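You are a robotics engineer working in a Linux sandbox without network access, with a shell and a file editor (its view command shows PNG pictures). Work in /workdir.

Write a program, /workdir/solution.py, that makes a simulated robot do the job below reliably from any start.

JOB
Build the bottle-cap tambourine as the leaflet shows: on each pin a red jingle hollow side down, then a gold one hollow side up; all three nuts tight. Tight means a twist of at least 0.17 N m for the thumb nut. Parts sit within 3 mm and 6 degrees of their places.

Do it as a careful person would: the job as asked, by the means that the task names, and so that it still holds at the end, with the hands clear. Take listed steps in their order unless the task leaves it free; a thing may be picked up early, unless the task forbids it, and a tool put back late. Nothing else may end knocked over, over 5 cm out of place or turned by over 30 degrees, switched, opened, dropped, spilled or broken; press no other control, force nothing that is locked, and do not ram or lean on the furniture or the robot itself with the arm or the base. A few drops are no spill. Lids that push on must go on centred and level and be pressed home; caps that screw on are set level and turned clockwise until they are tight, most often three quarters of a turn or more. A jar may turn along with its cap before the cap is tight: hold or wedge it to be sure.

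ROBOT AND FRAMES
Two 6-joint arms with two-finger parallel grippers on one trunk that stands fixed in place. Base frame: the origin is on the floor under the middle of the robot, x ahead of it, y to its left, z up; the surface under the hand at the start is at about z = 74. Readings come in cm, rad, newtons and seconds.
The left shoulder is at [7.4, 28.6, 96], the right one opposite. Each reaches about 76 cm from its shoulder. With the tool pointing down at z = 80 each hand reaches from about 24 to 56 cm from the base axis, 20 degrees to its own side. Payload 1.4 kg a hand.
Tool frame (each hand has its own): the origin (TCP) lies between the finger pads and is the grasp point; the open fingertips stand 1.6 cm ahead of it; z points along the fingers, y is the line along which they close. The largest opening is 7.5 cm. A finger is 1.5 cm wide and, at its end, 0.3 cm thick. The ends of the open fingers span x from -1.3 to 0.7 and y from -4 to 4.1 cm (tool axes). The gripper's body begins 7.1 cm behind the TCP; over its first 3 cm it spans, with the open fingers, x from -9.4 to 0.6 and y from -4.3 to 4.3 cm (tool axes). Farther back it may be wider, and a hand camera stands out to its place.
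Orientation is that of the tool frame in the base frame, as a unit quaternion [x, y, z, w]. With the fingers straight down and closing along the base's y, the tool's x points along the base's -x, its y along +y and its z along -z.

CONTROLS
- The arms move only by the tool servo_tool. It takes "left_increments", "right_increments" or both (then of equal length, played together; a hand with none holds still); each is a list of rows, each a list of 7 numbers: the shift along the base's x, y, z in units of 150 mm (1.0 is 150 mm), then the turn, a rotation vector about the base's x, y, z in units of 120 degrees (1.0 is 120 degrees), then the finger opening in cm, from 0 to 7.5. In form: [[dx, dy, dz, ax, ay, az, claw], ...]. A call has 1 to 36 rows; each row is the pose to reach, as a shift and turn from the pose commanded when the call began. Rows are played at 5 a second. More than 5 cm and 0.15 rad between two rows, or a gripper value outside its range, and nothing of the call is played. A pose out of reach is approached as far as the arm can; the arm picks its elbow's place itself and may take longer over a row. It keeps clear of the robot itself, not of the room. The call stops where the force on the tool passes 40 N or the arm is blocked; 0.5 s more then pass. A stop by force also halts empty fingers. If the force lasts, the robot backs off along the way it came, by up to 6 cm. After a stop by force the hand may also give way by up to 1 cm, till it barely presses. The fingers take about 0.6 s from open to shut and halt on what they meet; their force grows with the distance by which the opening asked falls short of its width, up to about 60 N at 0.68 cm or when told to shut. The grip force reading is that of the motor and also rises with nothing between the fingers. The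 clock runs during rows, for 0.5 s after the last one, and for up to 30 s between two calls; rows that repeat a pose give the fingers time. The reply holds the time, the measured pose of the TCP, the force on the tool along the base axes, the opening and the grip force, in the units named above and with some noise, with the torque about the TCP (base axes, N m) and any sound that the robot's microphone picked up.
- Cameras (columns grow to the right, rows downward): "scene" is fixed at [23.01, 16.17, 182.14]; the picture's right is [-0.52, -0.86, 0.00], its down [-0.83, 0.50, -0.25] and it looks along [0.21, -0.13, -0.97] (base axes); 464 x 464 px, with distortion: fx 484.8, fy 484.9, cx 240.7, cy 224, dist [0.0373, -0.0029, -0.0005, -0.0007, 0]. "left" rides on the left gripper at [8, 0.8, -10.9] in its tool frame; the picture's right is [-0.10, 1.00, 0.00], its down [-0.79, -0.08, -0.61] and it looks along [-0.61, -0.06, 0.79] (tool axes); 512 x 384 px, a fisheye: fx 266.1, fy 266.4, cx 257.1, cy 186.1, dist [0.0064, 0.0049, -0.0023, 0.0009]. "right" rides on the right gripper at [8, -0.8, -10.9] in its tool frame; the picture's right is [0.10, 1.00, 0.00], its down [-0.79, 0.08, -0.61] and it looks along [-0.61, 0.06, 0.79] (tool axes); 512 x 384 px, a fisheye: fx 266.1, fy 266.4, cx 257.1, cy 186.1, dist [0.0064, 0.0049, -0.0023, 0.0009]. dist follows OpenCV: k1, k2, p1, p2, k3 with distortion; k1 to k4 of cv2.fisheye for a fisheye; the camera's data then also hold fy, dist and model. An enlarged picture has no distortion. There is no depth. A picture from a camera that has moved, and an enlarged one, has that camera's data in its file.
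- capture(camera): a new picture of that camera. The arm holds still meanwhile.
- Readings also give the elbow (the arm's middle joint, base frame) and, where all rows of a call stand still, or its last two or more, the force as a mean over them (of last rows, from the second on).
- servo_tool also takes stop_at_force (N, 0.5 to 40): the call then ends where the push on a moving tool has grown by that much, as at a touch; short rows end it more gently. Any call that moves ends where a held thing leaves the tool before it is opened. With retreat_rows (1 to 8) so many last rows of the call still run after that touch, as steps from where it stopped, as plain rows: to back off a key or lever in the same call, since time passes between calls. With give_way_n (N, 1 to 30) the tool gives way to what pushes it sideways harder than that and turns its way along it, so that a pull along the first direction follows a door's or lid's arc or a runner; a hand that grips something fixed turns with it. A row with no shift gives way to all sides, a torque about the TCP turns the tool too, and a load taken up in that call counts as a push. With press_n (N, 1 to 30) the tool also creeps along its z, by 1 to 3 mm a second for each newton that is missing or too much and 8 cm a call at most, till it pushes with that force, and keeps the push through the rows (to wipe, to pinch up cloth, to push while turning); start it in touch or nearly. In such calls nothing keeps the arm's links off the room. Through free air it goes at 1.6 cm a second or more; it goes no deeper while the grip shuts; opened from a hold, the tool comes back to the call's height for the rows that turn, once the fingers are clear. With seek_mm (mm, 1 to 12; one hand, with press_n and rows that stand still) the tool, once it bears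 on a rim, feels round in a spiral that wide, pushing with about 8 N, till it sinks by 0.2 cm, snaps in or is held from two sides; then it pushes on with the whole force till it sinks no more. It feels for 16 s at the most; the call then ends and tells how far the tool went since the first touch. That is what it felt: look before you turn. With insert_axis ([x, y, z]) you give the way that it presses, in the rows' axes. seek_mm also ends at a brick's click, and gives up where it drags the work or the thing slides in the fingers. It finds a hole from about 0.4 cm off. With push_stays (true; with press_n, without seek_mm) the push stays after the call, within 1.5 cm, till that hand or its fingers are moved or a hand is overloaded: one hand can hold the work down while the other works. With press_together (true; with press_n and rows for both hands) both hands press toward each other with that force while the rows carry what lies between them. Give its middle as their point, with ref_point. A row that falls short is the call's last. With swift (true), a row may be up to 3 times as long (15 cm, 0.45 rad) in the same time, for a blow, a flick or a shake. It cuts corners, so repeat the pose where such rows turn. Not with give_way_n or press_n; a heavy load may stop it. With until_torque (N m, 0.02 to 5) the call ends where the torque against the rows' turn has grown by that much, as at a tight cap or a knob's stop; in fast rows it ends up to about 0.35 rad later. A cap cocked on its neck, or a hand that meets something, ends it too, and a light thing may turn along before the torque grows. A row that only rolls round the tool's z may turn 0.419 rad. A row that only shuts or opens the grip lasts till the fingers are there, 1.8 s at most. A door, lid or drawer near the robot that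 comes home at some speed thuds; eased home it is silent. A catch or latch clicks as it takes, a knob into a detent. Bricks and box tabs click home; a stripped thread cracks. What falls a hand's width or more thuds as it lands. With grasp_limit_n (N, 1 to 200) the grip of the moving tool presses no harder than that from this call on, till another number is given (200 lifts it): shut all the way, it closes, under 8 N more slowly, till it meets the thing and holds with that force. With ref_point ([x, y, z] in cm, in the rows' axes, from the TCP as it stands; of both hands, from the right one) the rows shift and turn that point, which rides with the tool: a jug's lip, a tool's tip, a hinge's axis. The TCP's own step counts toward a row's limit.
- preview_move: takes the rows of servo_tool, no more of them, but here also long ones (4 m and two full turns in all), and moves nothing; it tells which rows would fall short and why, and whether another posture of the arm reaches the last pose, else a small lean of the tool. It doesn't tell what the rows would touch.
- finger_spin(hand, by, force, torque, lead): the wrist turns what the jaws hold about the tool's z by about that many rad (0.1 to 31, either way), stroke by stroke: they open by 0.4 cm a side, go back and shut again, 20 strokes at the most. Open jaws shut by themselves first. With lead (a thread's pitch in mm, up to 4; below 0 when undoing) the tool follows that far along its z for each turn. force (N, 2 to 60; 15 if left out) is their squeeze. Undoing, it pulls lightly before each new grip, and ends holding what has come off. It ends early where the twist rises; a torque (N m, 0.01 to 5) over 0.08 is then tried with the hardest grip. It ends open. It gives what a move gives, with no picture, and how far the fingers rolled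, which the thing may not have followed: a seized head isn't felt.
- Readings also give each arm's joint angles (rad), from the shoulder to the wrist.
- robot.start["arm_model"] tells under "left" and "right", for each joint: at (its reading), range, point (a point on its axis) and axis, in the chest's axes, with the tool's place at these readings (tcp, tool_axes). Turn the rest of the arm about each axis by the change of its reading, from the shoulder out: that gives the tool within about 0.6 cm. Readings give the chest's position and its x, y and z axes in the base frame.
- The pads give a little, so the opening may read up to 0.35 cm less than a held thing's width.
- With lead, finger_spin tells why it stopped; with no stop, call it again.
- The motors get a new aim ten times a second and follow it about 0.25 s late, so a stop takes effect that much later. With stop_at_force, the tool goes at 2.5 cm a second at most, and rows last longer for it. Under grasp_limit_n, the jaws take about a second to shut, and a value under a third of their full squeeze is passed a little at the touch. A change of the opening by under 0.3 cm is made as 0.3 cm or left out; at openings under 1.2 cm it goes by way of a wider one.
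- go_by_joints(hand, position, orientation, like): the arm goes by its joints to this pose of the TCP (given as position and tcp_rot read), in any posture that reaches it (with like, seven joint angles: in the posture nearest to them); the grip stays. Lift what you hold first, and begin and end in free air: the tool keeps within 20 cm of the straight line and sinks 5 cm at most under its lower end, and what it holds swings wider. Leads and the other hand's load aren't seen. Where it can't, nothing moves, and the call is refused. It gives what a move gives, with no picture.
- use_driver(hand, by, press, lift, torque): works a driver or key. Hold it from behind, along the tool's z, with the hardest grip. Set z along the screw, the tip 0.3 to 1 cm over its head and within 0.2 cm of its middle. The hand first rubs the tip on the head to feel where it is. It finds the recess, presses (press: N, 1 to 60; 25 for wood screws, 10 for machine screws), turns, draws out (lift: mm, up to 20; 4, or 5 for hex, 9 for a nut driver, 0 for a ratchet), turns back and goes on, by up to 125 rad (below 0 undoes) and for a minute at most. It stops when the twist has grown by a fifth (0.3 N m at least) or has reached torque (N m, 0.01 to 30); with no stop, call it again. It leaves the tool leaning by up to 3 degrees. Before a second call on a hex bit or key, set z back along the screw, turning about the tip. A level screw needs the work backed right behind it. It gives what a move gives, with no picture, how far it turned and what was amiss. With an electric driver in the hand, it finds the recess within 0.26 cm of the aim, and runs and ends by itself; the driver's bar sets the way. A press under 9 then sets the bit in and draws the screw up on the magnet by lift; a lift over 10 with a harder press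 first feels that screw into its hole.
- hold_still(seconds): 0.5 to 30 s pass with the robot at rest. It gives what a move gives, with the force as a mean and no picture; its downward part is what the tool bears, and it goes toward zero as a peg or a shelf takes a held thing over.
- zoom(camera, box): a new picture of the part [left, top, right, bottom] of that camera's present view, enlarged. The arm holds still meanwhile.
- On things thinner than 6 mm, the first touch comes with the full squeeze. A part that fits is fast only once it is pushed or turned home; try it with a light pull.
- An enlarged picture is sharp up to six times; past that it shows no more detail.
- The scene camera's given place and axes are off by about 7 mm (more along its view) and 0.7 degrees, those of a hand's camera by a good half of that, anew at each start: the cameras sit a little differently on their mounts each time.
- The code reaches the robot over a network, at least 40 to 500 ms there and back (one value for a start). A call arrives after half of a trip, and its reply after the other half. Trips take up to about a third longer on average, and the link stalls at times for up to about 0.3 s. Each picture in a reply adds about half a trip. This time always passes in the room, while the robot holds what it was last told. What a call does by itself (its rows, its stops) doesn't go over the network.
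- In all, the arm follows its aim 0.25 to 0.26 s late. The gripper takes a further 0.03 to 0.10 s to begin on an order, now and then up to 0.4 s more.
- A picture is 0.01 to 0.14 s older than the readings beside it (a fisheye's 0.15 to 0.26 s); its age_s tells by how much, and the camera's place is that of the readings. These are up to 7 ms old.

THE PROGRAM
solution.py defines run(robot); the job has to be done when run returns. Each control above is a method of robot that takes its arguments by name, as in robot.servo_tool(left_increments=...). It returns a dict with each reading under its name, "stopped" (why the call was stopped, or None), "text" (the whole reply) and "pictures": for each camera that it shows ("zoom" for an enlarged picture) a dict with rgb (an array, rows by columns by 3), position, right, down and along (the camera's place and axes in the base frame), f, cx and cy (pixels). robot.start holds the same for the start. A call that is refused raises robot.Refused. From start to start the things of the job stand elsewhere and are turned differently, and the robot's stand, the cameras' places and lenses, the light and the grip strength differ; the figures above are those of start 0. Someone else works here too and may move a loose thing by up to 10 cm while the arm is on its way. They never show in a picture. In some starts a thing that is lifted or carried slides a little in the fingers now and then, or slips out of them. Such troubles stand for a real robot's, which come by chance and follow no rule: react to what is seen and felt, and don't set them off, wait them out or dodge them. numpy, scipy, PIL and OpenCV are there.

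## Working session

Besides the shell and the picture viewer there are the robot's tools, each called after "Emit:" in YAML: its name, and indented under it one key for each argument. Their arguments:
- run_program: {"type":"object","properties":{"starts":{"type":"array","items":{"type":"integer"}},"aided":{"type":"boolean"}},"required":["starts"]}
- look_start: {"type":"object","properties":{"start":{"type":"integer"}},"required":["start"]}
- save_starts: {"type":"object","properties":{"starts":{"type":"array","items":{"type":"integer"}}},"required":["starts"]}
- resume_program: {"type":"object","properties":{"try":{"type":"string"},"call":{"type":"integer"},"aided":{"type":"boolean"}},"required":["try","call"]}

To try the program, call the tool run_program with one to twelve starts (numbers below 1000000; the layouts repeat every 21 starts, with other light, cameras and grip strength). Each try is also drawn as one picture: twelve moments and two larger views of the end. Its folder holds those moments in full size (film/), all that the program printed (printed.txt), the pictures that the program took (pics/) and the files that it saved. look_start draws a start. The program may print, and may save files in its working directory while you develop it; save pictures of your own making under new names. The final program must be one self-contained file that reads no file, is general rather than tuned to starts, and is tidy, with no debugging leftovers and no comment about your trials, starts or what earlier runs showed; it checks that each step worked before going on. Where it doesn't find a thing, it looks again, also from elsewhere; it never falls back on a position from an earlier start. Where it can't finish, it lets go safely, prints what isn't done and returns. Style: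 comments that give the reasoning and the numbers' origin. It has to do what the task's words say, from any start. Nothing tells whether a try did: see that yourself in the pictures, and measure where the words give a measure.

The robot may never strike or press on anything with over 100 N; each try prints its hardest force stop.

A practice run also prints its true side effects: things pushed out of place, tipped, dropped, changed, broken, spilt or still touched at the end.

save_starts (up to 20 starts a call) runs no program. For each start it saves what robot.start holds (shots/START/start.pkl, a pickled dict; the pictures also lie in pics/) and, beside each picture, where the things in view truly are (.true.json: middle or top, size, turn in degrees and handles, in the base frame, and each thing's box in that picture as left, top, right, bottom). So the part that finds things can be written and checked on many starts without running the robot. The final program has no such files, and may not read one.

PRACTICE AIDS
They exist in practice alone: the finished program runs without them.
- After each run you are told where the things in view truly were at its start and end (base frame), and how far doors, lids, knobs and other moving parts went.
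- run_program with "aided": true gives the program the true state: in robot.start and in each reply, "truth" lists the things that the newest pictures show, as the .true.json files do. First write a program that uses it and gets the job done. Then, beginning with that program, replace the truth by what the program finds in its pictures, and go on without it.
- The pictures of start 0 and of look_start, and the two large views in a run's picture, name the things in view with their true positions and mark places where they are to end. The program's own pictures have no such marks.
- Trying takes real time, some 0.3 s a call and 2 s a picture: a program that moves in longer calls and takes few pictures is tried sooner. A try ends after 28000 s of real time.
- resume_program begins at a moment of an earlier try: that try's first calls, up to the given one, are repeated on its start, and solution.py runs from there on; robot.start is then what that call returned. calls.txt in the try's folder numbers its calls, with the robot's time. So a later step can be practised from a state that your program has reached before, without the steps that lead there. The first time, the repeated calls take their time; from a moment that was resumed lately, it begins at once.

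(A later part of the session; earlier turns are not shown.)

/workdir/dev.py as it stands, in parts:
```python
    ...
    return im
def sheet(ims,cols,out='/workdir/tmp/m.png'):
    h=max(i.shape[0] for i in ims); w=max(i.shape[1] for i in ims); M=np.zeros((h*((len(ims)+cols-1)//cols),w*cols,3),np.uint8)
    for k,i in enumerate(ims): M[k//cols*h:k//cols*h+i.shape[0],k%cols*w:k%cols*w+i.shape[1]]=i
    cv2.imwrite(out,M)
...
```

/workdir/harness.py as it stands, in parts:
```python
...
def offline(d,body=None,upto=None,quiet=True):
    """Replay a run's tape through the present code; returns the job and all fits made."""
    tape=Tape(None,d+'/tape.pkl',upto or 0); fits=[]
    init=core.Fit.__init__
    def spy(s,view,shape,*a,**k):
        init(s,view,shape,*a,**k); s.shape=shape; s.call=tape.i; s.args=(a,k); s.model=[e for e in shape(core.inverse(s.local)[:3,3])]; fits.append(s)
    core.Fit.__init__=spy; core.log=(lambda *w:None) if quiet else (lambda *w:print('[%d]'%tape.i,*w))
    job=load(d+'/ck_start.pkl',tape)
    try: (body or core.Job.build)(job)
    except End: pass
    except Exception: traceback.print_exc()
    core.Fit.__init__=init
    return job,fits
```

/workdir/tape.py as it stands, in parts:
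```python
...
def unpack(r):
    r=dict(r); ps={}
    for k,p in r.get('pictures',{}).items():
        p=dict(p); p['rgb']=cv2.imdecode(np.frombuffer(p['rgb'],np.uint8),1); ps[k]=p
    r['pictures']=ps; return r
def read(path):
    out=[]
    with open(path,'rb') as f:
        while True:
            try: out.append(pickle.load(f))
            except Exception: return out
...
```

Emit:
run_program:
  starts: [37,35,39,41,26,30,32,33,21,40,38,29]

```text
start 37: the program ran to its end; ended at 723 s after 325 calls; force stops 0; side effects: none; picture: runs/026_start37/film.png
truly, at the start (base frame, cm): pinned hoop middle [52.6, -11.0, 76.6], turned -80.0 degrees; teal hoop middle [65.0, 21.1, 75.9], turned -98.0 degrees; red jingle middle [46.2, -31.3, 76.5], turned -95.0 degrees; gold jingle middle [51.7, -31.7, 77.0], turned -95.0 degrees; red jingle middle [45.7, -36.5, 76.5], turned -72.0 degrees; gold jingle middle [51.3, -36.9, 77.0], turned -72.0 degrees; red jingle middle [45.3, -41.7, 76.5], turned -49.0 degrees; gold jingle middle [50.9, -42.1, 77.0], turned -49.0 degrees; red jingle middle [44.9, -46.8, 76.5], turned -26.0 degrees; gold jingle middle [50.5, -47.3, 77.0], turned -26.0 degrees; red jingle middle [44.5, -52.0, 76.5], turned -3.0 degrees; gold jingle middle [50.0, -52.5, 77.0], turned -3.0 degrees; spacer bead middle [49.2, 12.0, 75.1], turned 8.0 degrees; spacer bead middle [56.6, 4.6, 75.1], turned 17.0 degrees; spacer bead middle [39.0, 30.6, 75.1], turned -43.0 degrees; thumb nut middle [71.6, -53.1, 74.4], turned 56.0 degrees
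truly, at the end (base frame, cm): pinned hoop middle [45.8, -7.8, 76.6], turned -81.0 degrees; teal hoop middle [65.0, 21.1, 75.9], turned -98.0 degrees; gold jingle middle [47.0, -16.0, 75.9], turned -73.0 degrees; red jingle middle [52.6, -12.6, 75.2], turned -41.0 degrees; gold jingle middle [52.6, -12.7, 75.9], turned -41.0 degrees; red jingle middle [50.8, -1.1, 75.2], turned 2.0 degrees; gold jingle middle [50.7, -1.1, 75.9], turned 0.0 degrees; red jingle middle [44.7, 0.4, 75.2], turned 36.0 degrees; gold jingle middle [44.7, 0.5, 75.9], turned 34.0 degrees; red jingle middle [37.5, -9.0, 75.2], turned 63.0 degrees; gold jingle middle [37.7, -8.9, 75.9], turned 57.0 degrees; spacer bead middle [49.2, 12.0, 75.1], turned 8.0 degrees; spacer bead middle [40.1, 6.6, 74.9], turned -36.0 degrees; spacer bead middle [39.0, 30.6, 75.1], turned -43.0 degrees; thumb nut middle [71.5, -53.0, 74.4], turned 55.0 degrees; thumb nut middle [38.4, -36.9, 74.4], turned 0.0 degrees
pace 0.2
core.Trouble: no bead stands at [40.  8.]

start 35: the program ran to its end; ended at 784 s after 359 calls; force stops 0; side effects: none; picture: runs/026_start35/film.png
truly, at the start (base frame, cm): pinned hoop middle [60.2, 6.4, 76.6], turned 36.0 degrees; teal hoop middle [63.0, 34.7, 75.9], turned -81.0 degrees; red jingle middle [47.3, -13.3, 76.5], turned -87.0 degrees; gold jingle middle [52.9, -13.0, 77.0], turned -87.0 degrees; red jingle middle [47.6, -18.5, 76.5], turned -64.0 degrees; gold jingle middle [53.2, -18.2, 77.0], turned -64.0 degrees; red jingle middle [47.8, -23.7, 76.5], turned -41.0 degrees; gold jingle middle [53.4, -23.4, 77.0], turned -41.0 degrees; red jingle middle [48.1, -28.9, 76.5], turned -18.0 degrees; gold jingle middle [53.7, -28.6,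 77.0], turned -18.0 degrees; red jingle middle [48.4, -34.1, 76.5], turned 5.0 degrees; gold jingle middle [53.9, -33.8, 77.0], turned 5.0 degrees; spacer bead middle [47.4, 25.2, 75.1], turned -162.0 degrees; spacer bead middle [40.2, 45.3, 75.1], turned 80.0 degrees; spacer bead middle [40.8, 18.8, 75.1], turned 120.0 degrees; thumb nut middle [62.8, -40.3, 74.4], turned -172.0 degrees
truly, at the end (base frame, cm): pinned hoop middle [46.3, 1.1, 76.6], turned 40.0 degrees; teal hoop middle [63.0, 34.7, 75.9], turned -81.0 degrees; red jingle middle [52.6, 6.4, 75.2], turned -69.0 degrees; gold jingle middle [52.7, 6.5, 75.9], turned -61.0 degrees; red jingle middle [46.9, 9.2, 75.2], turned -34.0 degrees; gold jingle middle [47.1, 9.4, 75.9], turned -34.0 degrees; red jingle middle [37.9, 1.6, 75.2], turned -5.0 degrees; gold jingle middle [38.1, 1.8, 75.9], turned -3.0 degrees; red jingle middle [40.0, -4.2, 75.2], turned 18.0 degrees; gold jingle middle [40.1, -4.2, 75.9], turned 20.0 degrees; red jingle middle [51.7, -5.2, 75.2], turned 43.0 degrees; gold jingle middle [51.7, -5.2, 75.9], turned 41.0 degrees; spacer bead middle [40.3, 15.5, 74.9], turned 157.0 degrees; spacer bead middle [40.2, 45.3, 75.1], turned 80.0 degrees; spacer bead middle [54.5, 0.4, 76.0], turned 108.0 degrees; thumb nut middle [62.8, -40.3, 74.4], turned -172.0 degrees
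pace 0.28
core.Trouble: no bead stands at [40. 15.]

start 39: the program ran to its end; ended at 1092 s after 523 calls; force stops 0; side effects: tamb nut is still touched; picture: runs/026_start39/film.png
truly, at the start (base frame, cm): pinned hoop middle [55.1, 1.0, 76.6], turned 93.0 degrees; teal hoop middle [62.7, 24.5, 75.9], turned -88.0 degrees; red jingle middle [49.1, -26.3, 76.5], turned -94.0 degrees; gold jingle middle [54.7, -26.8, 77.0], turned -94.0 degrees; red jingle middle [48.7, -31.5, 76.5], turned -71.0 degrees; gold jingle middle [54.3, -32.0, 77.0], turned -71.0 degrees; red jingle middle [48.3, -36.7, 76.5], turned -48.0 degrees; gold jingle middle [53.9, -37.1, 77.0], turned -48.0 degrees; red jingle middle [47.9, -41.9, 76.5], turned -25.0 degrees; gold jingle middle [53.5, -42.3, 77.0], turned -25.0 degrees; red jingle middle [47.5, -47.1, 76.5], turned -2.0 degrees; gold jingle middle [53.1, -47.5, 77.0], turned -2.0 degrees; spacer bead middle [47.7, 27.4, 75.1], turned 119.0 degrees; spacer bead middle [58.3, 42.3, 75.1], turned 68.0 degrees; spacer bead middle [38.6, -13.7, 75.1], turned -43.0 degrees; thumb nut middle [68.4, -13.5, 74.4], turned 124.0 degrees
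truly, at the end (base frame, cm): pinned hoop middle [41.9, -4.2, 76.6], turned 8.0 degrees; teal hoop middle [41.8, -4.1, 77.5], turned -172.0 degrees; red jingle middle [50.0, -3.1, 75.2], turned -145.0 degrees; gold jingle middle [50.0, -3.1, 75.9], turned -145.0 degrees; red jingle middle [47.0, 2.4, 75.2], turned -113.0 degrees; gold jingle middle [47.0, 2.4, 75.9], turned -113.0 degrees; gold jingle middle [35.2, 0.9, 75.9], turned -92.0 degrees; red jingle middle [33.6, -5.3, 75.2], turned -67.0 degrees; gold jingle middle [33.6, -5.3, 75.9], turned -67.0 degrees; red jingle middle [42.9, -12.5, 75.2], turned -37.0 degrees; gold jingle middle [42.9, -12.5, 75.9], turned -37.0 degrees; spacer bead middle [48.4, -9.3, 76.0], turned -97.0 degrees; thumb nut middle [40.2, -25.3, 74.4], turned 121.0 degrees; thumb nut middle [40.7, 4.0, 78.4], turned -75.0 degrees; thumb nut middle [36.8, -10.8, 78.8], turned -179.0 degrees; peg board middle [51.0, -37.0, 75.6], turned -94.0 degrees
pace 0.28
cap

start 41: the program ran to its end; ended at 139 s after 66 calls; force stops 0; side effects: tamb lower is still touched; picture: runs/026_start41/film.png
truly, at the start (base frame, cm): pinned hoop middle [47.0, 5.5, 76.6], turned -85.0 degrees; teal hoop middle [47.1, 33.9, 75.9], turned -103.0 degrees; red jingle middle [52.3, -11.4, 76.5], turned -86.0 degrees; gold jingle middle [57.9, -10.9, 77.0], turned -86.0 degrees; red jingle middle [52.7, -16.5, 76.5], turned -63.0 degrees; gold jingle middle [58.3, -16.1, 77.0], turned -63.0 degrees; red jingle middle [53.1, -21.7, 76.5], turned -40.0 degrees; gold jingle middle [58.7, -21.3, 77.0], turned -40.0 degrees; red jingle middle [53.5, -26.9, 76.5], turned -17.0 degrees; gold jingle middle [59.1, -26.5, 77.0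], turned -17.0 degrees; red jingle middle [53.9, -32.1, 76.5], turned 6.0 degrees; gold jingle middle [59.5, -31.7, 77.0], turned 6.0 degrees; spacer bead middle [33.5, 10.5, 75.1], turned 175.0 degrees; spacer bead middle [31.2, 53.8, 75.1], turned -74.0 degrees; spacer bead middle [29.2, 43.9, 75.1], turned 24.0 degrees; thumb nut middle [30.4, -30.8, 74.4], turned 147.0 degrees
truly, at the end (base frame, cm): pinned hoop middle [29.7, 39.5, 89.8], turned 158.0 degrees; teal hoop middle [47.1, 33.9, 75.9], turned -103.0 degrees; red jingle middle [52.3, -11.4, 76.5], turned -86.0 degrees; gold jingle middle [57.9, -10.9, 77.0], turned -86.0 degrees; red jingle middle [52.7, -16.5, 76.5], turned -63.0 degrees; gold jingle middle [58.3, -16.1, 77.0], turned -63.0 degrees; red jingle middle [53.1, -21.7, 76.5], turned -40.0 degrees; gold jingle middle [58.7, -21.3, 77.0], turned -40.0 degrees; red jingle middle [53.5, -26.9, 76.5], turned -17.0 degrees; gold jingle middle [59.1, -26.5, 77.0], turned -17.0 degrees; red jingle middle [53.9, -32.1, 76.5], turned 6.0 degrees; gold jingle middle [59.5, -31.7, 77.0], turned 6.0 degrees; spacer bead middle [33.5, 10.5, 75.1], turned 175.0 degrees; spacer bead middle [31.2, 53.8, 75.1], turned -74.0 degrees; spacer bead middle [29.2, 43.9, 75.1], turned 24.0 degrees; thumb nut middle [30.4, -30.8, 74.4], turned 147.0 degrees
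pace 0.2
core.Trouble: the pinned hoop is not in sight

start 26: the program ran to its end; ended at 751 s after 333 calls; force stops 0; side effects: none; picture: runs/026_start26/film.png
truly, at the start (base frame, cm): pinned hoop middle [52.7, 5.6, 76.6], turned 111.0 degrees; teal hoop middle [54.3, 31.6, 75.9], turned -97.0 degrees; red jingle middle [44.3, -18.7, 76.5], turned -114.0 degrees; gold jingle middle [49.4, -21.0, 77.0], turned -114.0 degrees; red jingle middle [42.2, -23.5, 76.5], turned -91.0 degrees; gold jingle middle [47.3, -25.8, 77.0], turned -91.0 degrees; red jingle middle [40.0, -28.2, 76.5], turned -68.0 degrees; gold jingle middle [45.1, -30.5, 77.0], turned -68.0 degrees; red jingle middle [37.9, -32.9, 76.5], turned -45.0 degrees; gold jingle middle [43.0, -35.2, 77.0], turned -45.0 degrees; red jingle middle [35.7, -37.7, 76.5], turned -22.0 degrees; gold jingle middle [40.8, -40.0, 77.0], turned -22.0 degrees; spacer bead middle [31.7, 13.5, 75.1], turned 80.0 degrees; spacer bead middle [32.6, 2.9, 75.1], turned -74.0 degrees; spacer bead middle [37.3, 26.7, 75.1], turned 40.0 degrees; thumb nut middle [53.7, -47.5, 74.4], turned 44.0 degrees
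truly, at the end (base frame, cm): pinned hoop middle [44.7, -4.4, 76.6], turned 112.0 degrees; teal hoop middle [54.3, 31.6, 75.9], turned -97.0 degrees; red jingle middle [41.8, 3.4, 75.2], turned -90.0 degrees; gold jingle middle [41.8, 3.4, 75.9], turned -82.0 degrees; red jingle middle [37.1, -1.2, 75.2], turned -62.0 degrees; gold jingle middle [37.2, -1.1, 75.9], turned -56.0 degrees; red jingle middle [41.3, -12.1, 75.2], turned -44.0 degrees; gold jingle middle [41.5, -12.0, 75.9], turned -39.0 degrees; gold jingle middle [47.9, -12.1, 75.9], turned -13.0 degrees; red jingle middle [52.5, -1.4, 75.2], turned 26.0 degrees; gold jingle middle [52.6, -1.3, 75.9], turned 24.0 degrees; spacer bead middle [37.0, -7.5, 76.0], turned 63.0 degrees; spacer bead middle [48.1, 3.2, 76.0], turned -53.0 degrees; spacer bead middle [40.9, 17.4, 74.9], turned -76.0 degrees; thumb nut middle [53.7, -47.5, 74.4], turned 44.0 degrees; thumb nut middle [36.6, -17.2, 74.4], turned -80.0 degrees
pace 0.36
core.Trouble: no bead stands at [42. 17.]

start 30: the program ran to its end; ended at 472 s after 201 calls; force stops 0; side effects: none; picture: runs/026_start30/film.png
truly, at the start (base frame, cm): pinned hoop middle [50.5, 5.1, 76.6], turned -87.0 degrees; teal hoop middle [57.4, 38.0, 75.9], turned -47.0 degrees; red jingle middle [56.6, -12.2, 76.5], turned -117.0 degrees; gold jingle middle [61.6, -14.7, 77.0], turned -117.0 degrees; red jingle middle [54.3, -16.8, 76.5], turned -94.0 degrees; gold jingle middle [59.3, -19.4, 77.0], turned -94.0 degrees; red jingle middle [51.9, -21.4, 76.5], turned -71.0 degrees; gold jingle middle [56.9, -24.0, 77.0], turned -71.0 degrees; red jingle middle [49.6, -26.1, 76.5], turned -48.0 degrees; gold jingle middle [54.5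, -28.6, 77.0], turned -48.0 degrees; red jingle middle [47.2, -30.7, 76.5], turned -25.0 degrees; gold jingle middle [52.2, -33.3, 77.0], turned -25.0 degrees; spacer bead middle [60.4, 19.7, 75.1], turned -166.0 degrees; spacer bead middle [35.3, 20.7, 75.1], turned 42.0 degrees; spacer bead middle [36.1, 13.8, 75.1], turned 164.0 degrees; thumb nut middle [49.4, -45.2, 74.4], turned 145.0 degrees
truly, at the end (base frame, cm): pinned hoop middle [41.6, -11.8, 76.6], turned -125.0 degrees; teal hoop middle [57.4, 38.0, 75.9], turned -47.0 degrees; red jingle middle [39.4, -23.9, 74.3], turned -53.0 degrees; gold jingle middle [61.6, -14.7, 77.0], turned -117.0 degrees; red jingle middle [36.8, -18.7, 75.2], turned -89.0 degrees; gold jingle middle [59.2, -19.4, 77.0], turned -94.0 degrees; red jingle middle [43.2, -20.0, 75.2], turned -64.0 degrees; gold jingle middle [56.9, -24.0, 77.0], turned -71.0 degrees; red jingle middle [49.8, -10.4, 75.2], turned -29.0 degrees; gold jingle middle [54.5, -28.6, 77.0], turned -48.0 degrees; red jingle middle [46.3, -5.1, 75.2], turned 10.0 degrees; gold jingle middle [52.2, -33.3, 77.0], turned -25.0 degrees; spacer bead middle [60.4, 19.7, 75.1], turned -166.0 degrees; spacer bead middle [35.3, 20.7, 75.1], turned 42.0 degrees; spacer bead middle [36.1, 13.8, 75.1], turned 164.0 degrees; thumb nut middle [49.4, -45.2, 74.4], turned 145.0 degrees
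pace 0.28
core.Trouble: no red jingle stands at [ 38. -25.]

start 32: the program ran to its end; ended at 1121 s after 500 calls; force stops 0; side effects: none; picture: runs/026_start32/film.png
truly, at the start (base frame, cm): pinned hoop middle [52.9, -0.2, 76.6], turned 94.0 degrees; teal hoop middle [42.9, 24.0, 75.9], turned -94.0 degrees; red jingle middle [55.1, -16.7, 76.5], turned -98.0 degrees; gold jingle middle [60.6, -17.5, 77.0], turned -98.0 degrees; red jingle middle [54.4, -21.9, 76.5], turned -75.0 degrees; gold jingle middle [59.9, -22.6, 77.0], turned -75.0 degrees; red jingle middle [53.7, -27.0, 76.5], turned -52.0 degrees; gold jingle middle [59.2, -27.8, 77.0], turned -52.0 degrees; red jingle middle [53.0, -32.2, 76.5], turned -29.0 degrees; gold jingle middle [58.5, -32.9, 77.0], turned -29.0 degrees; red jingle middle [52.3, -37.3, 76.5], turned -6.0 degrees; gold jingle middle [57.8, -38.1, 77.0], turned -6.0 degrees; spacer bead middle [28.5, 41.1, 75.1], turned 44.0 degrees; spacer bead middle [31.6, 49.5, 75.1], turned 88.0 degrees; spacer bead middle [40.0, 39.1, 75.1], turned 78.0 degrees; thumb nut middle [31.1, -16.8, 74.4], turned 163.0 degrees
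truly, at the end (base frame, cm): pinned hoop middle [44.1, -7.0, 76.6], turned 6.0 degrees; teal hoop middle [44.1, -6.9, 77.5], turned 141.0 degrees; red jingle middle [52.5, -6.2, 75.2], turned -163.0 degrees; gold jingle middle [52.4, -6.2, 75.9], turned -159.0 degrees; red jingle middle [49.5, -0.6, 75.2], turned -132.0 degrees; gold jingle middle [49.5, -0.6, 75.9], turned -129.0 degrees; red jingle middle [37.8, -1.6, 75.2], turned -116.0 degrees; gold jingle middle [37.8, -1.6, 75.9], turned -116.0 degrees; red jingle middle [35.9, -7.9, 75.2], turned -80.0 degrees; gold jingle middle [35.9, -7.9, 75.9], turned -93.0 degrees; red jingle middle [44.9, -15.3, 75.2], turned -54.0 degrees; gold jingle middle [44.9, -15.3, 75.9], turned -58.0 degrees; spacer bead middle [50.5, -12.2, 76.0], turned -62.0 degrees; thumb nut middle [43.3, 1.3, 78.4], turned 125.0 degrees; thumb nut middle [33.9, -38.2, 74.4], turned -11.0 degrees; thumb nut middle [38.9, -13.4, 79.0], turned -7.0 degrees
pace 0.36
cap

start 33: the program ran to its end; ended at 1055 s after 529 calls; force stops 0; side effects: none; picture: runs/026_start33/film.png
truly, at the start (base frame, cm): pinned hoop middle [54.0, 1.6, 76.6], turned -92.0 degrees; teal hoop middle [61.2, 29.4, 75.9], turned -86.0 degrees; red jingle middle [49.9, -19.1, 76.5], turned -65.0 degrees; gold jingle middle [55.0, -16.7, 77.0], turned -65.0 degrees; red jingle middle [52.2, -23.8, 76.5], turned -42.0 degrees; gold jingle middle [57.2, -21.4, 77.0], turned -42.0 degrees; red jingle middle [54.4, -28.5, 76.5], turned -19.0 degrees; gold jingle middle [59.4, -26.1, 77.0], turned -19.0 degrees; red jingle middle [56.6, -33.2, 76.5], turned 4.0 degrees; gold jingle middle [61.7, -30.8, 77.0], turned 4.0 degrees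; red jingle middle [58.9, -37.9, 76.5], turned 27.0 degrees; gold jingle middle [63.9, -35.5, 77.0], turned 27.0 degrees; spacer bead middle [45.3, 28.3, 75.1], turned -90.0 degrees; spacer bead middle [37.6, 31.9, 75.1], turned 87.0 degrees; spacer bead middle [34.7, 22.6, 75.1], turned 139.0 degrees; thumb nut middle [37.4, -13.0, 74.4], turned -124.0 degrees
truly, at the end (base frame, cm): pinned hoop middle [43.7, -1.6, 76.6], turned 12.0 degrees; teal hoop middle [43.8, -1.7, 77.5], turned 12.0 degrees; red jingle middle [51.8, 0.1, 75.2], turned 51.0 degrees; gold jingle middle [51.8, 0.1, 75.9], turned 62.0 degrees; red jingle middle [48.2, 5.3, 75.2], turned 86.0 degrees; gold jingle middle [48.2, 5.3, 75.9], turned 81.0 degrees; red jingle middle [36.7, 2.9, 75.2], turned 124.0 degrees; gold jingle middle [36.7, 2.9, 75.9], turned 120.0 degrees; red jingle middle [35.6, -3.4, 75.2], turned 156.0 degrees; gold jingle middle [35.7, -3.4, 75.9], turned 162.0 degrees; red jingle middle [45.4, -9.8, 75.2], turned -162.0 degrees; gold jingle middle [45.4, -9.8, 75.9], turned -177.0 degrees; spacer bead middle [42.0, 6.5, 76.0], turned -20.0 degrees; thumb nut middle [39.2, -8.6, 78.9], turned 44.0 degrees; thumb nut middle [50.7, -6.1, 78.4], turned -27.0 degrees; thumb nut middle [40.2, -28.6, 74.4], turned 128.0 degrees
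pace 0.2
cap

start 21: the program ran to its end; ended at 768 s after 360 calls; force stops 0; side effects: none; picture: runs/026_start21/film.png
truly, at the start (base frame, cm): pinned hoop middle [52.3, 3.3, 76.6], turned -12.0 degrees; teal hoop middle [54.9, 36.7, 75.9], turned -49.0 degrees; red jingle middle [45.5, -17.6, 76.5], turned -87.0 degrees; gold jingle middle [51.1, -17.3, 77.0], turned -87.0 degrees; red jingle middle [45.8, -22.8, 76.5], turned -64.0 degrees; gold jingle middle [51.4, -22.5, 77.0], turned -64.0 degrees; red jingle middle [46.1, -27.9, 76.5], turned -41.0 degrees; gold jingle middle [51.6, -27.7, 77.0], turned -41.0 degrees; red jingle middle [46.3, -33.1, 76.5], turned -18.0 degrees; gold jingle middle [51.9, -32.9, 77.0], turned -18.0 degrees; red jingle middle [46.6, -38.3, 76.5], turned 5.0 degrees; gold jingle middle [52.2, -38.1, 77.0], turned 5.0 degrees; spacer bead middle [38.1, 19.0, 75.1], turned 92.0 degrees; spacer bead middle [33.8, 28.8, 75.1], turned -78.0 degrees; spacer bead middle [29.4, 42.8, 75.1], turned 142.0 degrees; thumb nut middle [59.9, -28.4, 74.4], turned -130.0 degrees
truly, at the end (base frame, cm): pinned hoop middle [45.5, -3.4, 76.6], turned -10.0 degrees; teal hoop middle [54.9, 36.7, 75.9], turned -49.0 degrees; red jingle middle [53.6, -4.9, 75.2], turned -76.0 degrees; gold jingle middle [35.9, -17.2, 74.3], turned -80.0 degrees; red jingle middle [52.4, 1.3, 75.2], turned -38.0 degrees; gold jingle middle [53.6, -5.0, 75.9], turned -45.0 degrees; red jingle middle [40.8, 3.5, 75.2], turned 2.0 degrees; gold jingle middle [52.2, 1.2, 75.9], turned -10.0 degrees; red jingle middle [37.4, -1.9, 75.2], turned 31.0 degrees; gold jingle middle [40.7, 3.3, 75.9], turned 30.0 degrees; red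 jingle middle [44.1, -11.6, 75.2], turned 76.0 degrees; gold jingle middle [37.2, -2.0, 75.9], turned 59.0 degrees; spacer bead middle [38.1, 19.0, 75.1], turned 92.0 degrees; spacer bead middle [33.8, 28.8, 75.1], turned -78.0 degrees; spacer bead middle [29.4, 42.8, 75.1], turned 142.0 degrees; thumb nut middle [59.9, -28.4, 74.4], turned -130.0 degrees
pace 0.2
core.Trouble: a gold jingle is missing

start 40: the program ran to its end; ended at 706 s after 305 calls; force stops 0; side effects: none; picture: runs/026_start40/film.png
truly, at the start (base frame, cm): pinned hoop middle [51.5, 3.1, 76.6], turned -66.0 degrees; teal hoop middle [50.8, 37.3, 75.9], turned -74.0 degrees; red jingle middle [47.8, -17.5, 76.5], turned -87.0 degrees; gold jingle middle [53.4, -17.2, 77.0], turned -87.0 degrees; red jingle middle [48.1, -22.7, 76.5], turned -64.0 degrees; gold jingle middle [53.7, -22.4, 77.0], turned -64.0 degrees; red jingle middle [48.4, -27.9, 76.5], turned -41.0 degrees; gold jingle middle [54.0, -27.6, 77.0], turned -41.0 degrees; red jingle middle [48.7, -33.1, 76.5], turned -18.0 degrees; gold jingle middle [54.2, -32.8, 77.0], turned -18.0 degrees; red jingle middle [48.9, -38.2, 76.5], turned 5.0 degrees; gold jingle middle [54.5, -37.9, 77.0], turned 5.0 degrees; spacer bead middle [44.3, 21.5, 75.1], turned 157.0 degrees; spacer bead middle [34.9, 42.8, 75.1], turned 137.0 degrees; spacer bead middle [29.0, 20.0, 75.1], turned -7.0 degrees; thumb nut middle [68.3, -30.4, 74.4], turned 30.0 degrees
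truly, at the end (base frame, cm): pinned hoop middle [44.6, -3.5, 76.6], turned -66.0 degrees; teal hoop middle [50.8, 37.3, 75.9], turned -74.0 degrees; red jingle middle [48.0, -11.0, 75.2], turned -78.0 degrees; gold jingle middle [48.0, -11.1, 75.9], turned -78.0 degrees; red jingle middle [52.2, -6.5, 75.2], turned -46.0 degrees; gold jingle middle [52.4, -6.4, 75.9], turned -45.0 degrees; red jingle middle [47.6, 4.3, 75.2], turned -7.0 degrees; gold jingle middle [47.6, 4.3, 75.9], turned -5.0 degrees; red jingle middle [41.1, 3.9, 75.2], turned 29.0 degrees; gold jingle middle [41.3, 4.1, 75.9], turned 30.0 degrees; red jingle middle [37.1, -6.9, 75.2], turned 52.0 degrees; gold jingle middle [37.1, -6.8, 75.9], turned 51.0 degrees; spacer bead middle [41.6, -11.2, 76.0], turned 118.0 degrees; spacer bead middle [34.9, 42.8, 75.1], turned 137.0 degrees; spacer bead middle [29.0, 20.0, 75.1], turned -7.0 degrees; thumb nut middle [48.2, -46.6, 74.4], turned -1.0 degrees
pace 0.28
core.Stopped: the left arm fell short

start 38: the program ran to its end; ended at 1053 s after 442 calls; force stops 0; side effects: none; picture: runs/026_start38/film.png
truly, at the start (base frame, cm): pinned hoop middle [44.7, 5.5, 76.6], turned -6.0 degrees; teal hoop middle [49.8, 34.8, 75.9], turned -75.0 degrees; red jingle middle [44.9, -14.7, 76.5], turned -88.0 degrees; gold jingle middle [50.5, -14.4, 77.0], turned -88.0 degrees; red jingle middle [45.1, -19.8, 76.5], turned -65.0 degrees; gold jingle middle [50.7, -19.6, 77.0], turned -65.0 degrees; red jingle middle [45.3, -25.0, 76.5], turned -42.0 degrees; gold jingle middle [50.9, -24.8, 77.0], turned -42.0 degrees; red jingle middle [45.5, -30.2, 76.5], turned -19.0 degrees; gold jingle middle [51.1, -30.0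, 77.0], turned -19.0 degrees; red jingle middle [45.7, -35.4, 76.5], turned 4.0 degrees; gold jingle middle [51.3, -35.2, 77.0], turned 4.0 degrees; spacer bead middle [33.5, 29.6, 75.1], turned 3.0 degrees; spacer bead middle [30.8, 21.6, 75.1], turned 179.0 degrees; spacer bead middle [27.3, 26.3, 75.1], turned 147.0 degrees; thumb nut middle [58.4, -39.7, 74.4], turned 119.0 degrees
truly, at the end (base frame, cm): pinned hoop middle [40.4, 0.0, 76.6], turned 17.0 degrees; teal hoop middle [40.5, 0.0, 77.5], turned -73.0 degrees; red jingle middle [44.5, 7.3, 75.2], turned -13.0 degrees; gold jingle middle [44.4, 7.2, 75.9], turned -13.0 degrees; red jingle middle [33.2, 3.9, 75.2], turned 33.0 degrees; gold jingle middle [33.1, 4.0, 75.9], turned 28.0 degrees; red jingle middle [32.4, -2.3, 75.2], turned 58.0 degrees; gold jingle middle [32.5, -2.3, 75.9], turned 58.0 degrees; red jingle middle [42.8, -8.0, 75.2], turned 72.0 degrees; gold jingle middle [42.8, -8.0, 75.9], turned 72.0 degrees; spacer bead middle [36.4, -7.2, 76.0], turned -25.0 degrees; spacer bead middle [47.7, -4.0, 76.0], turned 178.0 degrees; spacer bead middle [38.1, 7.9, 76.0], turned 149.0 degrees; thumb nut middle [58.4, -39.7, 74.4], turned 119.0 degrees; thumb nut middle [36.2, -8.4, 79.2], turned -51.0 degrees; thumb nut middle [32.4, -13.7, 74.4], turned -103.0 degrees
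pace 0.2
core.Trouble: the right fingers shut at 0.0 cm instead of 2.5

start 29: the program ran to its end; ended at 686 s after 303 calls; force stops 0; side effects: none; picture: runs/026_start29/film.png
truly, at the start (base frame, cm): pinned hoop middle [42.0, 7.8, 76.6], turned 166.0 degrees; teal hoop middle [50.3, 34.9, 75.9], turned -80.0 degrees; red jingle middle [46.9, -16.9, 76.5], turned -84.0 degrees; gold jingle middle [52.5, -16.3, 77.0], turned -84.0 degrees; red jingle middle [47.4, -22.1, 76.5], turned -61.0 degrees; gold jingle middle [53.0, -21.5, 77.0], turned -61.0 degrees; red jingle middle [48.0, -27.3, 76.5], turned -38.0 degrees; gold jingle middle [53.6, -26.6, 77.0], turned -38.0 degrees; red jingle middle [48.6, -32.4, 76.5], turned -15.0 degrees; gold jingle middle [54.1, -31.8, 77.0], turned -15.0 degrees; red jingle middle [49.1, -37.6, 76.5], turned 8.0 degrees; gold jingle middle [54.7, -37.0, 77.0], turned 8.0 degrees; spacer bead middle [40.7, 51.4, 75.1], turned -64.0 degrees; spacer bead middle [31.0, 35.7, 75.1], turned -162.0 degrees; spacer bead middle [57.9, 6.5, 75.1], turned -142.0 degrees; thumb nut middle [38.0, -26.5, 74.4], turned -45.0 degrees
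truly, at the end (base frame, cm): pinned hoop middle [41.0, 0.5, 76.6], turned 166.0 degrees; teal hoop middle [50.3, 34.9, 75.9], turned -80.0 degrees; red jingle middle [33.0, 2.6, 75.2], turned -52.0 degrees; gold jingle middle [33.0, 2.6, 75.9], turned -52.0 degrees; red jingle middle [34.0, -3.7, 75.2], turned -29.0 degrees; gold jingle middle [33.9, -3.8, 75.9], turned -29.0 degrees; red jingle middle [45.3, -6.6, 75.2], turned -11.0 degrees; gold jingle middle [45.4, -6.5, 75.9], turned -13.0 degrees; red jingle middle [49.1, -1.4, 75.2], turned 23.0 degrees; gold jingle middle [49.1, -1.4, 75.9], turned 20.0 degrees; gold jingle middle [42.9, 8.5, 75.9], turned 64.0 degrees; spacer bead middle [40.7, 51.4, 75.1], turned -64.0 degrees; spacer bead middle [31.0, 35.7, 75.1], turned -162.0 degrees; spacer bead middle [35.6, 14.6, 74.9], turned 151.0 degrees; thumb nut middle [38.0, -26.5, 74.4], turned -45.0 degrees; thumb nut middle [38.1, -15.1, 74.4], turned 3.0 degrees
pace 0.28
core.Trouble: no bead stands at [35. 15.]
```

```bash
cd /workdir && cat > tr.sh <<'EOF'
#!/bin/bash
# usage: tr.sh runprefix [context] [max troubles]
cd /workdir
for d in runs/$1*; do echo "== $d"; grep -m ${3:-1} -B${2:-5} -E "TROUBLE" $d/log.txt | grep -v checkpoint | cut -c1-150 | tr -s ' '; done
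EOF
chmod +x tr.sh; ./tr.sh 026 6
```

```text
== runs/026_start21
[170] hoop [0.02 0.03 0.13] [0.04 0.36 0.07] share 0.65 margin 2.3
[170] miss [[ 0.04 -0.04]]
[172] hoop [0.02 0.01 0.14] [0.06 0.34 0.01] share 0.61 margin 2.2
[172] aimed 3.6 s [[0. 0.02]]
[173] down [-0.06 0.02 -0.23] [2.4, 2.1, 3.2]
[173] BLOCKED
[174] TROUBLE a gold jingle the gold jingle does not go onto its post
== runs/026_start26
[252] bead from [38.78 26.32 74. ] left lean 0.0 roll 0.0 t 549.8
[254] found bead 1 [-0.1 0.01 0.01] share 0.91
[255] grip off [ 0.13 -0.02 0.01]
[256] width 1.91 14.5
[262] bead from [35. 22.5 74. ] right lean 0.5 roll 0.0 t 483.6
[264] found bead 0 [ 0. -0. 0.] share 0.00
[264] TROUBLE a bead no bead stands at [35. 22.]
== runs/026_start29
[218] aimed 5.6 s [[0.01 0.06]]
[219] down [-0.01 0.03 -1.06] [4.9, 4.3, -0.2]
[223] found gold jingle 1 [-0.15 -0.14 0.04] share 0.79
[224] bead from [57.48 6.89 74. ] left lean 0.4 roll 0.0 t 155.7
[226] found bead 0 [-0. 0. 0.] share 0.00
[226] TROUBLE a bead no bead stands at [57. 7.]
== runs/026_start30
[52] held [ 0.1 -0. 0.04] [-6.66 -1.11 2.06] share 0.81
[53] hoop [-0.11 0.02 0.05] [-0.12 -0.01 1.08] share 0.68 margin 4.0
[53] miss [[-0.07 -0.08]]
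[56] hoop [ 0.04 -0.06 0.07] [-0.05 0.06 -0.09] share 0.68 margin 3.4
[56] aimed 6.3 s [[-0. 0.05]]
[57] ARM stopped in row 10 (right hand): the held thing left the tool; the commanded pose is now the measured one []
[57] TROUBLE a red jingle stopped in row 10 (right hand): the held thing left the tool; the commanded pose is now the measured one
== runs/026_start32
[384] width 2.44 8.8
[385] turns 4.58 torque 0.05 [-0.07 -0.1 0.04] 2.44 t 889.0
[389] found nut 1 [-0.11 -0.13 0.11] share 0.66
[391] width 2.31 13.3
[392] turns 5.16 torque 0.10 [-0.19 -0.22 -0.01] 2.27 t 901.4
[396] hold 0 [ 0.17 -0.07 -1.6 ] [0.5, -0.4, 1.8]
[396] TROUBLE tightening a nut the left hand does not rest on the teal hoop
== runs/026_start33
[34] nut [[35.8, -0.7], [37.5, -13.0], [40.2, -28.3]]
[34] work place [43. -1. 74.9] 1
[35] ferry to [35. 12.5 74. ]
[35] nut from [35.85 -0.73 74. ] left lean 0.0 roll 0.0 t 36.1
[37] found nut 0 [-0. 0. -0.] share 0.00
[37] TROUBLE a red jingle no nut stands at [36. -1.]
== runs/026_start35
[34] ferry to [45. -7.5 74. ]
[34] nut from [ 70.69 -19.65 74. ] right lean 0.7 roll 0.0 t 67.6
[36] found nut 1 [ 0. -0.01 -0.09] share 0.90
[37] grip off [ 0.08 -0.36 0.32]
[38] width 2.2 14.3
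[39] ARM stopped in row 4 (right hand): the held thing left the tool; the commanded pose is now the measured one []
[39] TROUBLE pre stopped in row 4 (right hand): the held thing left the tool; the commanded pose is now the measured one
== runs/026_start37
[38] width 2.25 15.9
[43] draw [ 73.17 -51.07 74. ] [ 8.59 -2.7 0. ] [ 0.68 -0.21 -0.7 ]
[45] found nut 1 [ 0.09 -0.07 -0.31] share 0.91
[47] on it [ 0.4 -0.14 -0.02] [-15.6, 6.6, 5.0]
[50] found nut 0 [0. 0. 0.] share 0.00
[50] TROUBLE pre no nut stands at [ 65. -48.]
== runs/026_start38
[34] bead [[29.9, 22.6], [32.3, 30.7], [26.2, 27.2]]
[34] nut [[59.0, -38.7], [68.6, -5.5], [34.1, -15.9]]
[35] ferry to [37.5 -7.5 74. ]
[35] nut from [68.65 -5.5 74. ] right lean 0.8 roll 0.0 t 74.7
[37] found nut 0 [0.05 0.02 0.01] share 0.06
[37] TROUBLE pre no nut stands at [69. -5.]
== runs/026_start39
[387] width 2.45 8.2
[388] turns 4.58 torque 0.09 [-0.29 -0.2 -0.02] 2.45 t 839.9
[392] found nut 1 [-0.48 -0.02 0.12] share 0.71
[394] width 2.28 10.7
[395] turns 5.16 torque 0.08 [-0.15 -0.08 0.06] 2.28 t 852.1
[399] hold 0 [ 0.25 -0.04 -1.74] [0.2, 0.5, 3.3]
[399] TROUBLE tightening a nut the left hand does not rest on the teal hoop
== runs/026_start40
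[236] down [-0.08 0.03 -1.35] [2.9, -3.1, -0.4]
[240] found bead 1 [-0.02 -0.03 0.27] share 0.80
[240] bead from [29.13 19.76 74. ] left lean 0.4 roll 0.0 t 558.2
[242] found bead 1 [-0.08 -0.21 0.07] share 0.85
[243] ARM None ["left hand out of reach, approached as far as the arm can: row 2 (row 2: the arm would meet the robot's body; short by 0.7 cm and 0
[243] TROUBLE a bead the left arm fell short
== runs/026_start41
[34] nut [[29.5, 12.2], [28.9, -3.8], [30.9, -31.1]]
[34] work place [42. 0. 74.9] 0
[34] slide [-5.08 -6.21] -0 left share 1.0 t 37.0
[37] hoop [-0. -0.11 0.05] [-0.18 0.41 -0.15] share 0.76 margin 1.9
[39] width 0.29 30.7
[39] TROUBLE a red jingle the left fingers shut at 0.3 cm instead of 3.4
```

```bash
cd /workdir && t() { echo "== $1"; awk -v a=$2 -v b=$3 '{n=substr($1,2)+0} n>=a&&n<=b' runs/026_start$1/log.txt | grep -vE "checkpoint|jingle \[|^\[[0-9]+\]\s+(hoop \[.*share|aimed|miss)" | cut -c1-140 | tr -s ' '; }; t 26 250 333; t 29 223 303; t 33 34 70
```

```text
== 26
[252] found bead 1 [ 0.15 -0.17 0.25] share 0.85
[252] ferry to [35. 22.5 74. ]
[252] bead from [38.78 26.32 74. ] left lean 0.0 roll 0.0 t 549.8
[254] found bead 1 [-0.1 0.01 0.01] share 0.91
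[255] grip off [ 0.13 -0.02 0.01]
[256] width 1.91 14.5
[262] bead from [35. 22.5 74. ] right lean 0.5 roll 0.0 t 483.6
[264] found bead 0 [ 0. -0. 0.] share 0.00
[264] TROUBLE a bead no bead stands at [35. 22.]
[291] hoop [45.91 -4.87 74.9 ] 111
[291] teal [55.83 31.24 76.4 ] 76.2196689441057
[291] bead [[44.2, 20.2]]
[291] nut [[37.8, -17.9], [54.3, -48.4], [28.0, -12.3]]
[292] ferry to [42.5 17.5 74. ]
[292] bead from [44.19 20.2 74. ] left lean 0.0 roll 0.0 t 615.1
[294] found bead 1 [-0.04 0.09 -0.02] share 0.94
[295] grip off [-0.3 -0.17 -0.32]
[296] width 2.2 15.5
[302] bead from [42.5 17.5 74. ] right lean 0.5 roll 0.0 t 656.5
[304] found bead 1 [-0.14 -1. -0. ] share 0.15
[304] TROUBLE a bead no bead stands at [42. 18.]
[331] hoop [45.91 -4.84 74.9 ] 111
[331] teal [55.86 31.15 76.4 ] 76.24027549384957
[331] bead [[42.2, 17.0]]
[331] nut [[37.8, -17.9], [54.7, -48.6], [28.0, -12.3]]
[331] bead from [42.22 17.04 74. ] right lean 0.5 roll 0.0 t 741.1
[333] found bead 1 [ 0.15 -0.46 -0.11] share 0.13
[333] TROUBLE a bead no bead stands at [42. 17.]
[333] Traceback (most recent call last):
== 29
[223] found gold jingle 1 [-0.15 -0.14 0.04] share 0.79
[224] bead from [57.48 6.89 74. ] left lean 0.4 roll 0.0 t 155.7
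[226] found bead 0 [-0. 0. 0.] share 0.00
[226] TROUBLE a bead no bead stands at [57. 7.]
[252] hoop [40.51 0.67 74.9 ] 166
[252] teal [49.6 35.1 76.4] 76.26524837133202
[252] bead [[62.3, -0.1], [30.3, 36.0], [40.0, 51.9]]
[252] nut [[37.6, -15.0], [37.6, -26.5], [34.4, -32.8]]
[252] ferry to [47.5 15. 74. ]
[252] bead from [62.32 -0.05 74. ] right lean 0.7 roll 0.0 t 564.3
[254] found bead 1 [ 0.27 -0.1 -0.35] share 1.00
[255] grip off [-0.22 -0.11 -0.36]
[256] width 1.9 15.2
[262] bead from [47.5 15. 74. ] left lean 0.0 roll 0.0 t 534.2
[264] found bead 1 [-0.31 0.16 -0.09] share 0.90
[265] grip off [-0.28 -0.27 -0.21]
[266] width 2.18 19.5
[267] to post 0 roll 0.0
[269] held [-0.41 -0.21 -0.1 ] [ 2.97 -0.13 0.02] share 0.16
[269] TROUBLE a bead the bead is not in the fingers as it should be
[300] hoop [40.53 0.65 74.9 ] 166
[300] teal [49.59 35.21 76.4 ] 76.20740136408679
[300] bead [[35.0, 14.8], [30.3, 36.0], [40.0, 52.0]]
[300] nut [[37.6, -14.9], [37.6, -26.5], [34.4, -32.7]]
[301] bead from [35. 14.82 74. ] left lean 0.0 roll 0.0 t 643.5
[303] found bead 1 [-0.61 0.25 -0.01] share 0.19
[303] TROUBLE a bead no bead stands at [35. 15.]
[303] Traceback (most recent call last):
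== 33
[34] misfits [4.2 2.5 2.5 3.5 3.4 3.9 4.9 3.4 4.1 2.7 2.3 2.3 4.4 4.5 6.5 9.5 1.6 1.6 1.5]
[34] hoop [53.76 2.08 74.9 ] -91
[34] teal [60.73 30.22 76.4 ] 76.1746671848658
[34] bead [[44.6, 28.7], [34.2, 22.8], [36.9, 32.2]]
[34] nut [[35.8, -0.7], [37.5, -13.0], [40.2, -28.3]]
[34] work place [43. -1. 74.9] 1
[35] ferry to [35. 12.5 74. ]
[35] nut from [35.85 -0.73 74. ] left lean 0.0 roll 0.0 t 36.1
[37] found nut 0 [-0. 0. -0.] share 0.00
[37] TROUBLE a red jingle no nut stands at [36. -1.]
[63] hoop [53.74 2.05 74.9 ] -92
[63] teal [60.55 30.14 76.4 ] 76.12419860921239
[63] bead [[44.6, 28.7], [34.2, 22.7], [36.9, 32.2]]
[63] nut [[32.6, -7.5], [37.5, -13.0], [40.1, -28.4]]
[63] work place [44. -1. 74.9] 0
[63] slide [-9.74 -3.05] -0 left share 1.0 t 101.0
[68] width 3.55 25.7
```

```bash
cd /workdir && t() { echo "== $1"; awk -v a=$2 -v b=$3 '{n=substr($1,2)+0} n>=a&&n<=b' runs/026_start$1/log.txt | grep -vE "checkpoint|jingle \[|^\[[0-9]+\]\s+(hoop \[.*share|aimed|miss)|teal \[|nut \[" | cut -c1-140 | tr -s ' '; }; t 37 34 110 | head -24; t 37 235 325;  t 35 265 359; cat > pic.py <<'EOF'
"""pic.py size cols run:call ... : montage of the pictures taken at those calls."""
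import sys,glob,cv2,numpy as np
size,cols=int(sys.argv[1]),int(sys.argv[2]); ims=[]
for a in sys.argv[3:]:
    r,cs=a.split(':')
    for c in cs.split(','):
        f=glob.glob('/workdir/runs/%s/pics/%03d_*.png'%(r if '_' in r else sorted(glob.glob('/workdir/runs/*_start'+r))[-1].split('/')[-1],int(c)))
        im=cv2.imread(f[0]) if f else np.zeros((size,size,3),np.uint8); s=size/max(im.shape[:2]); im=cv2.resize(im,None,fx=s,fy=s,interpolation=cv2.INTER_AREA)
        cv2.putText(im,r[-2:]+':'+c,(3,14),0,0.5,(0,255,0),1); ims.append(im)
h=max(i.shape[0] for i in ims); M=np.zeros((h*((len(ims)+cols-1)//cols),size*cols,3),np.uint8)
for k,i in enumerate(ims): M[k//cols*h:k//cols*h+i.shape[0],k%cols*size:k%cols*size+i.shape[1]]=i
cv2.imwrite('/workdir/tmp/m.png',M)
EOF
./py pic.py 200 6 26:254,264,294,304,333 29:226,254,264,269,303 33:37 38:37
```

```text
== 37
[34] misfits [8.4 0.5 1.5 1.9 1.9 2.9 2.9 1.3 1.7 1.9 2.7 2.3 2.5 2.5 1.7 4. 1.7]
[34] hoop [52.74 -9.52 74.9 ] -78
[34] bead [[56.3, 6.4], [48.7, 13.6], [37.9, 31.9]]
[34] ferry to [ 45. -22.5 74. ]
[34] nut from [ 69.69 -36.82 74. ] right lean 0.7 roll 0.0 t 68.2
[36] found nut 1 [ 0.09 0. -0.21] share 0.88
[37] grip off [ 0.02 -0.03 0.05]
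[38] width 2.25 15.9
[43] draw [ 73.17 -51.07 74. ] [ 8.59 -2.7 0. ] [ 0.68 -0.21 -0.7 ]
[45] found nut 1 [ 0.09 -0.07 -0.31] share 0.91
[47] on it [ 0.4 -0.14 -0.02] [-15.6, 6.6, 5.0]
[50] found nut 0 [0. 0. 0.] share 0.00
[50] TROUBLE pre no nut stands at [ 65. -48.]
[77] hoop [52.75 -9.55 74.9 ] -78
[77] bead [[56.4, 6.6], [48.6, 13.6], [38.0, 31.9]]
[77] work place [46. -6. 74.9] 0
[77] slide [-6.75 3.55] 0 right share 1.0 t 165.8
[82] width 3.51 29.0
[87] red jingle from [ 46.8 -30.09 76.2 ] right lean 0.0 roll 0.0 t 190.5
[89] found red jingle 1 [ 0.15 -0.01 -0.05] share 0.90
[90] grip off [-0.1 0.01 -0.13]
[91] width 3.09 12.8
[92] to post 1 roll 0.0
== 37
[238] found gold jingle 1 [0.03 0.12 0.12] share 0.66
[238] gold jingle from [ 51.43 -51.28 76.7 ] right lean 0.2 roll 0.0 t 527.5
[240] found gold jingle 1 [0.03 0.08 0.03] share 0.77
[241] grip off [ 0.03 -0.01 0.01]
[242] width 3.09 14.2
[243] to post 7 roll 0.0
[245] held [-0.01 0.01 0.08] [ 0.04 -1.21 -0.01] share 0.90
[251] down [ 0.04 0.02 -1.11] [2.0, 0.8, 1.0]
[255] found gold jingle 1 [ 0.13 -0.01 0.04] share 0.67
[256] bead from [56.38 6.56 74. ] left lean 0.4 roll 0.0 t 135.4
[258] found bead 1 [-0.27 -0.39 -0.24] share 0.85
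[259] grip off [ 0.1 -0.15 -0.24]
[260] width 2.18 10.1
[261] to post 0 roll 0.0
[263] held [-0.18 -0.04 -0.3 ] [ 0.14 0.52 -0.06] share 0.18
[263] TROUBLE a bead the bead is not in the fingers as it should be
[294] hoop [45.83 -6.58 74.9 ] -80
[294] bead [[48.7, 13.5], [39.7, 7.7], [37.9, 31.8]]
[294] bead from [39.7 7.74 74. ] right lean 0.2 roll 0.0 t 652.1
[296] found bead 1 [-0.15 -0.09 0.17] share 0.31
[296] TROUBLE a bead no bead stands at [40. 8.]
[323] hoop [45.78 -6.54 74.9 ] -80
[323] bead [[48.7, 13.6], [39.7, 7.7], [38.0, 31.8]]
[323] bead from [39.7 7.71 74. ] right lean 0.2 roll 0.0 t 713.1
[325] found bead 1 [-0.17 -0.05 0.16] share 0.30
[325] TROUBLE a bead no bead stands at [40. 8.]
[325] Traceback (most recent call last):
== 35
[265] found gold jingle 1 [ 0.12 -0.07 -0.06] share 0.69
[266] bead from [40.9 18.31 74. ] left lean 0.5 roll 0.0 t 176.2
[268] found bead 1 [-0.17 -0.2 0.1 ] share 0.94
[269] grip off [ 0.04 0.22 -0.04]
[270] width 1.94 13.7
[271] to post 0 roll 0.0
[273] held [ 0.07 0.23 -0.03] [ 0.23 0.31 -0.12] share 0.77
[285] down [ 0.12 0.02 -1.18] [-2.5, 1.8, -0.7]
[289] found bead 1 [ 0.03 -0.08 0.16] share 0.92
[289] bead from [47.58 24.53 74. ] left lean 0.0 roll 0.0 t 630.6
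[291] found bead 1 [-0.28 -0.09 0. ] share 0.90
[292] grip off [ 0.08 -0.28 -0.2 ]
[293] width 2.2 14.5
[294] to post 3 roll 0.0
[296] held [ 1.1 -0.13 -0.98] [ 0.34 -0.09 0. ] share 0.18
[296] TROUBLE a bead the bead is not in the fingers as it should be
[327] hoop [46.1 0.42 74.9 ] 40
[327] bead [[40.2, 15.0], [40.7, 44.9]]
[328] bead from [40.24 14.95 74. ] left lean 0.0 roll 0.0 t 676.5
[330] found bead 1 [-0.42 0.26 -0.02] share 0.19
[330] TROUBLE a bead no bead stands at [40. 15.]
[356] hoop [46.11 0.4 74.9 ] 40
[356] bead [[40.2, 15.1], [40.7, 44.9]]
[357] bead from [40.24 15.06 74. ] left lean 0.0 roll 0.0 t 739.4
[359] found bead 1 [-0.49 0.06 -0.01] share 0.19
[359] TROUBLE a bead no bead stands at [40. 15.]
[359] Traceback (most recent call last):
```

View /workdir/tmp/m.png

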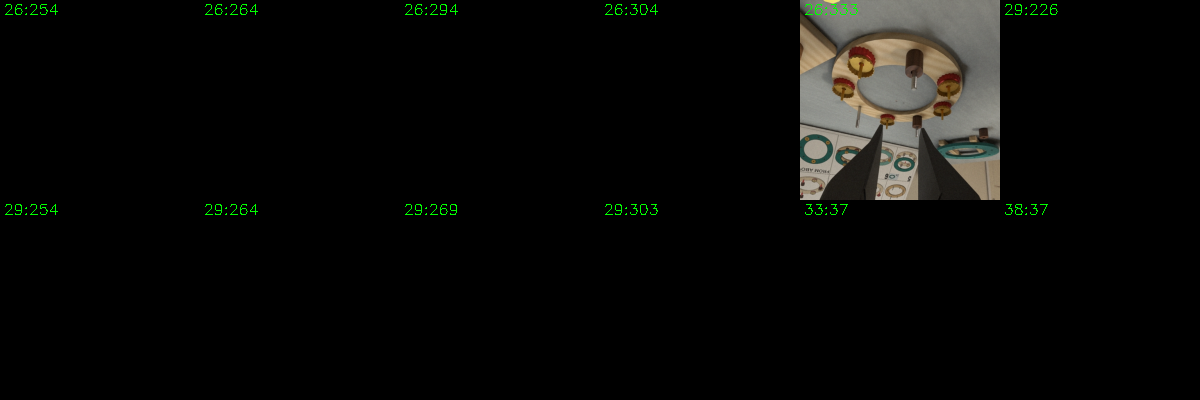

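```bash
cd /workdir && cat > pic.py <<'EOF'
"""pic.py size cols run:call,call ... : montage of the pictures taken at those calls (run = start number or folder)."""
import sys,glob,cv2,numpy as np
from tape import read,unpack
size,cols=int(sys.argv[1]),int(sys.argv[2]); ims=[]
for a in sys.argv[3:]:
    r,cs=a.split(':'); d='/workdir/runs/'+r if '_' in r else sorted(glob.glob('/workdir/runs/*_start'+r))[-1]; tp=read(d+'/tape.pkl')
    for c in cs.split(','):
        im=list(unpack(tp[int(c)][2])['pictures'].values())[0]['rgb'][...,::-1]; s=size/max(im.shape[:2]); im=cv2.resize(im,None,fx=s,fy=s,interpolation=cv2.INTER_AREA)
        cv2.putText(im,r[-2:]+':'+c,(3,14),0,0.5,(0,255,0),1); ims.append(im)
h=max(i.shape[0] for i in ims); M=np.zeros((h*((len(ims)+cols-1)//cols),size*cols,3),np.uint8)
for k,i in enumerate(ims): M[k//cols*h:k//cols*h+i.shape[0],k%cols*size:k%cols*size+i.shape[1]]=i
cv2.imwrite('/workdir/tmp/m.png',M)
EOF
./py pic.py 200 6 26:254,264,294,304,333 29:226,254,264,269,303 33:37 38:37 37:258,263,296 35:291,296,330 && echo ok
```

```text
ok
```

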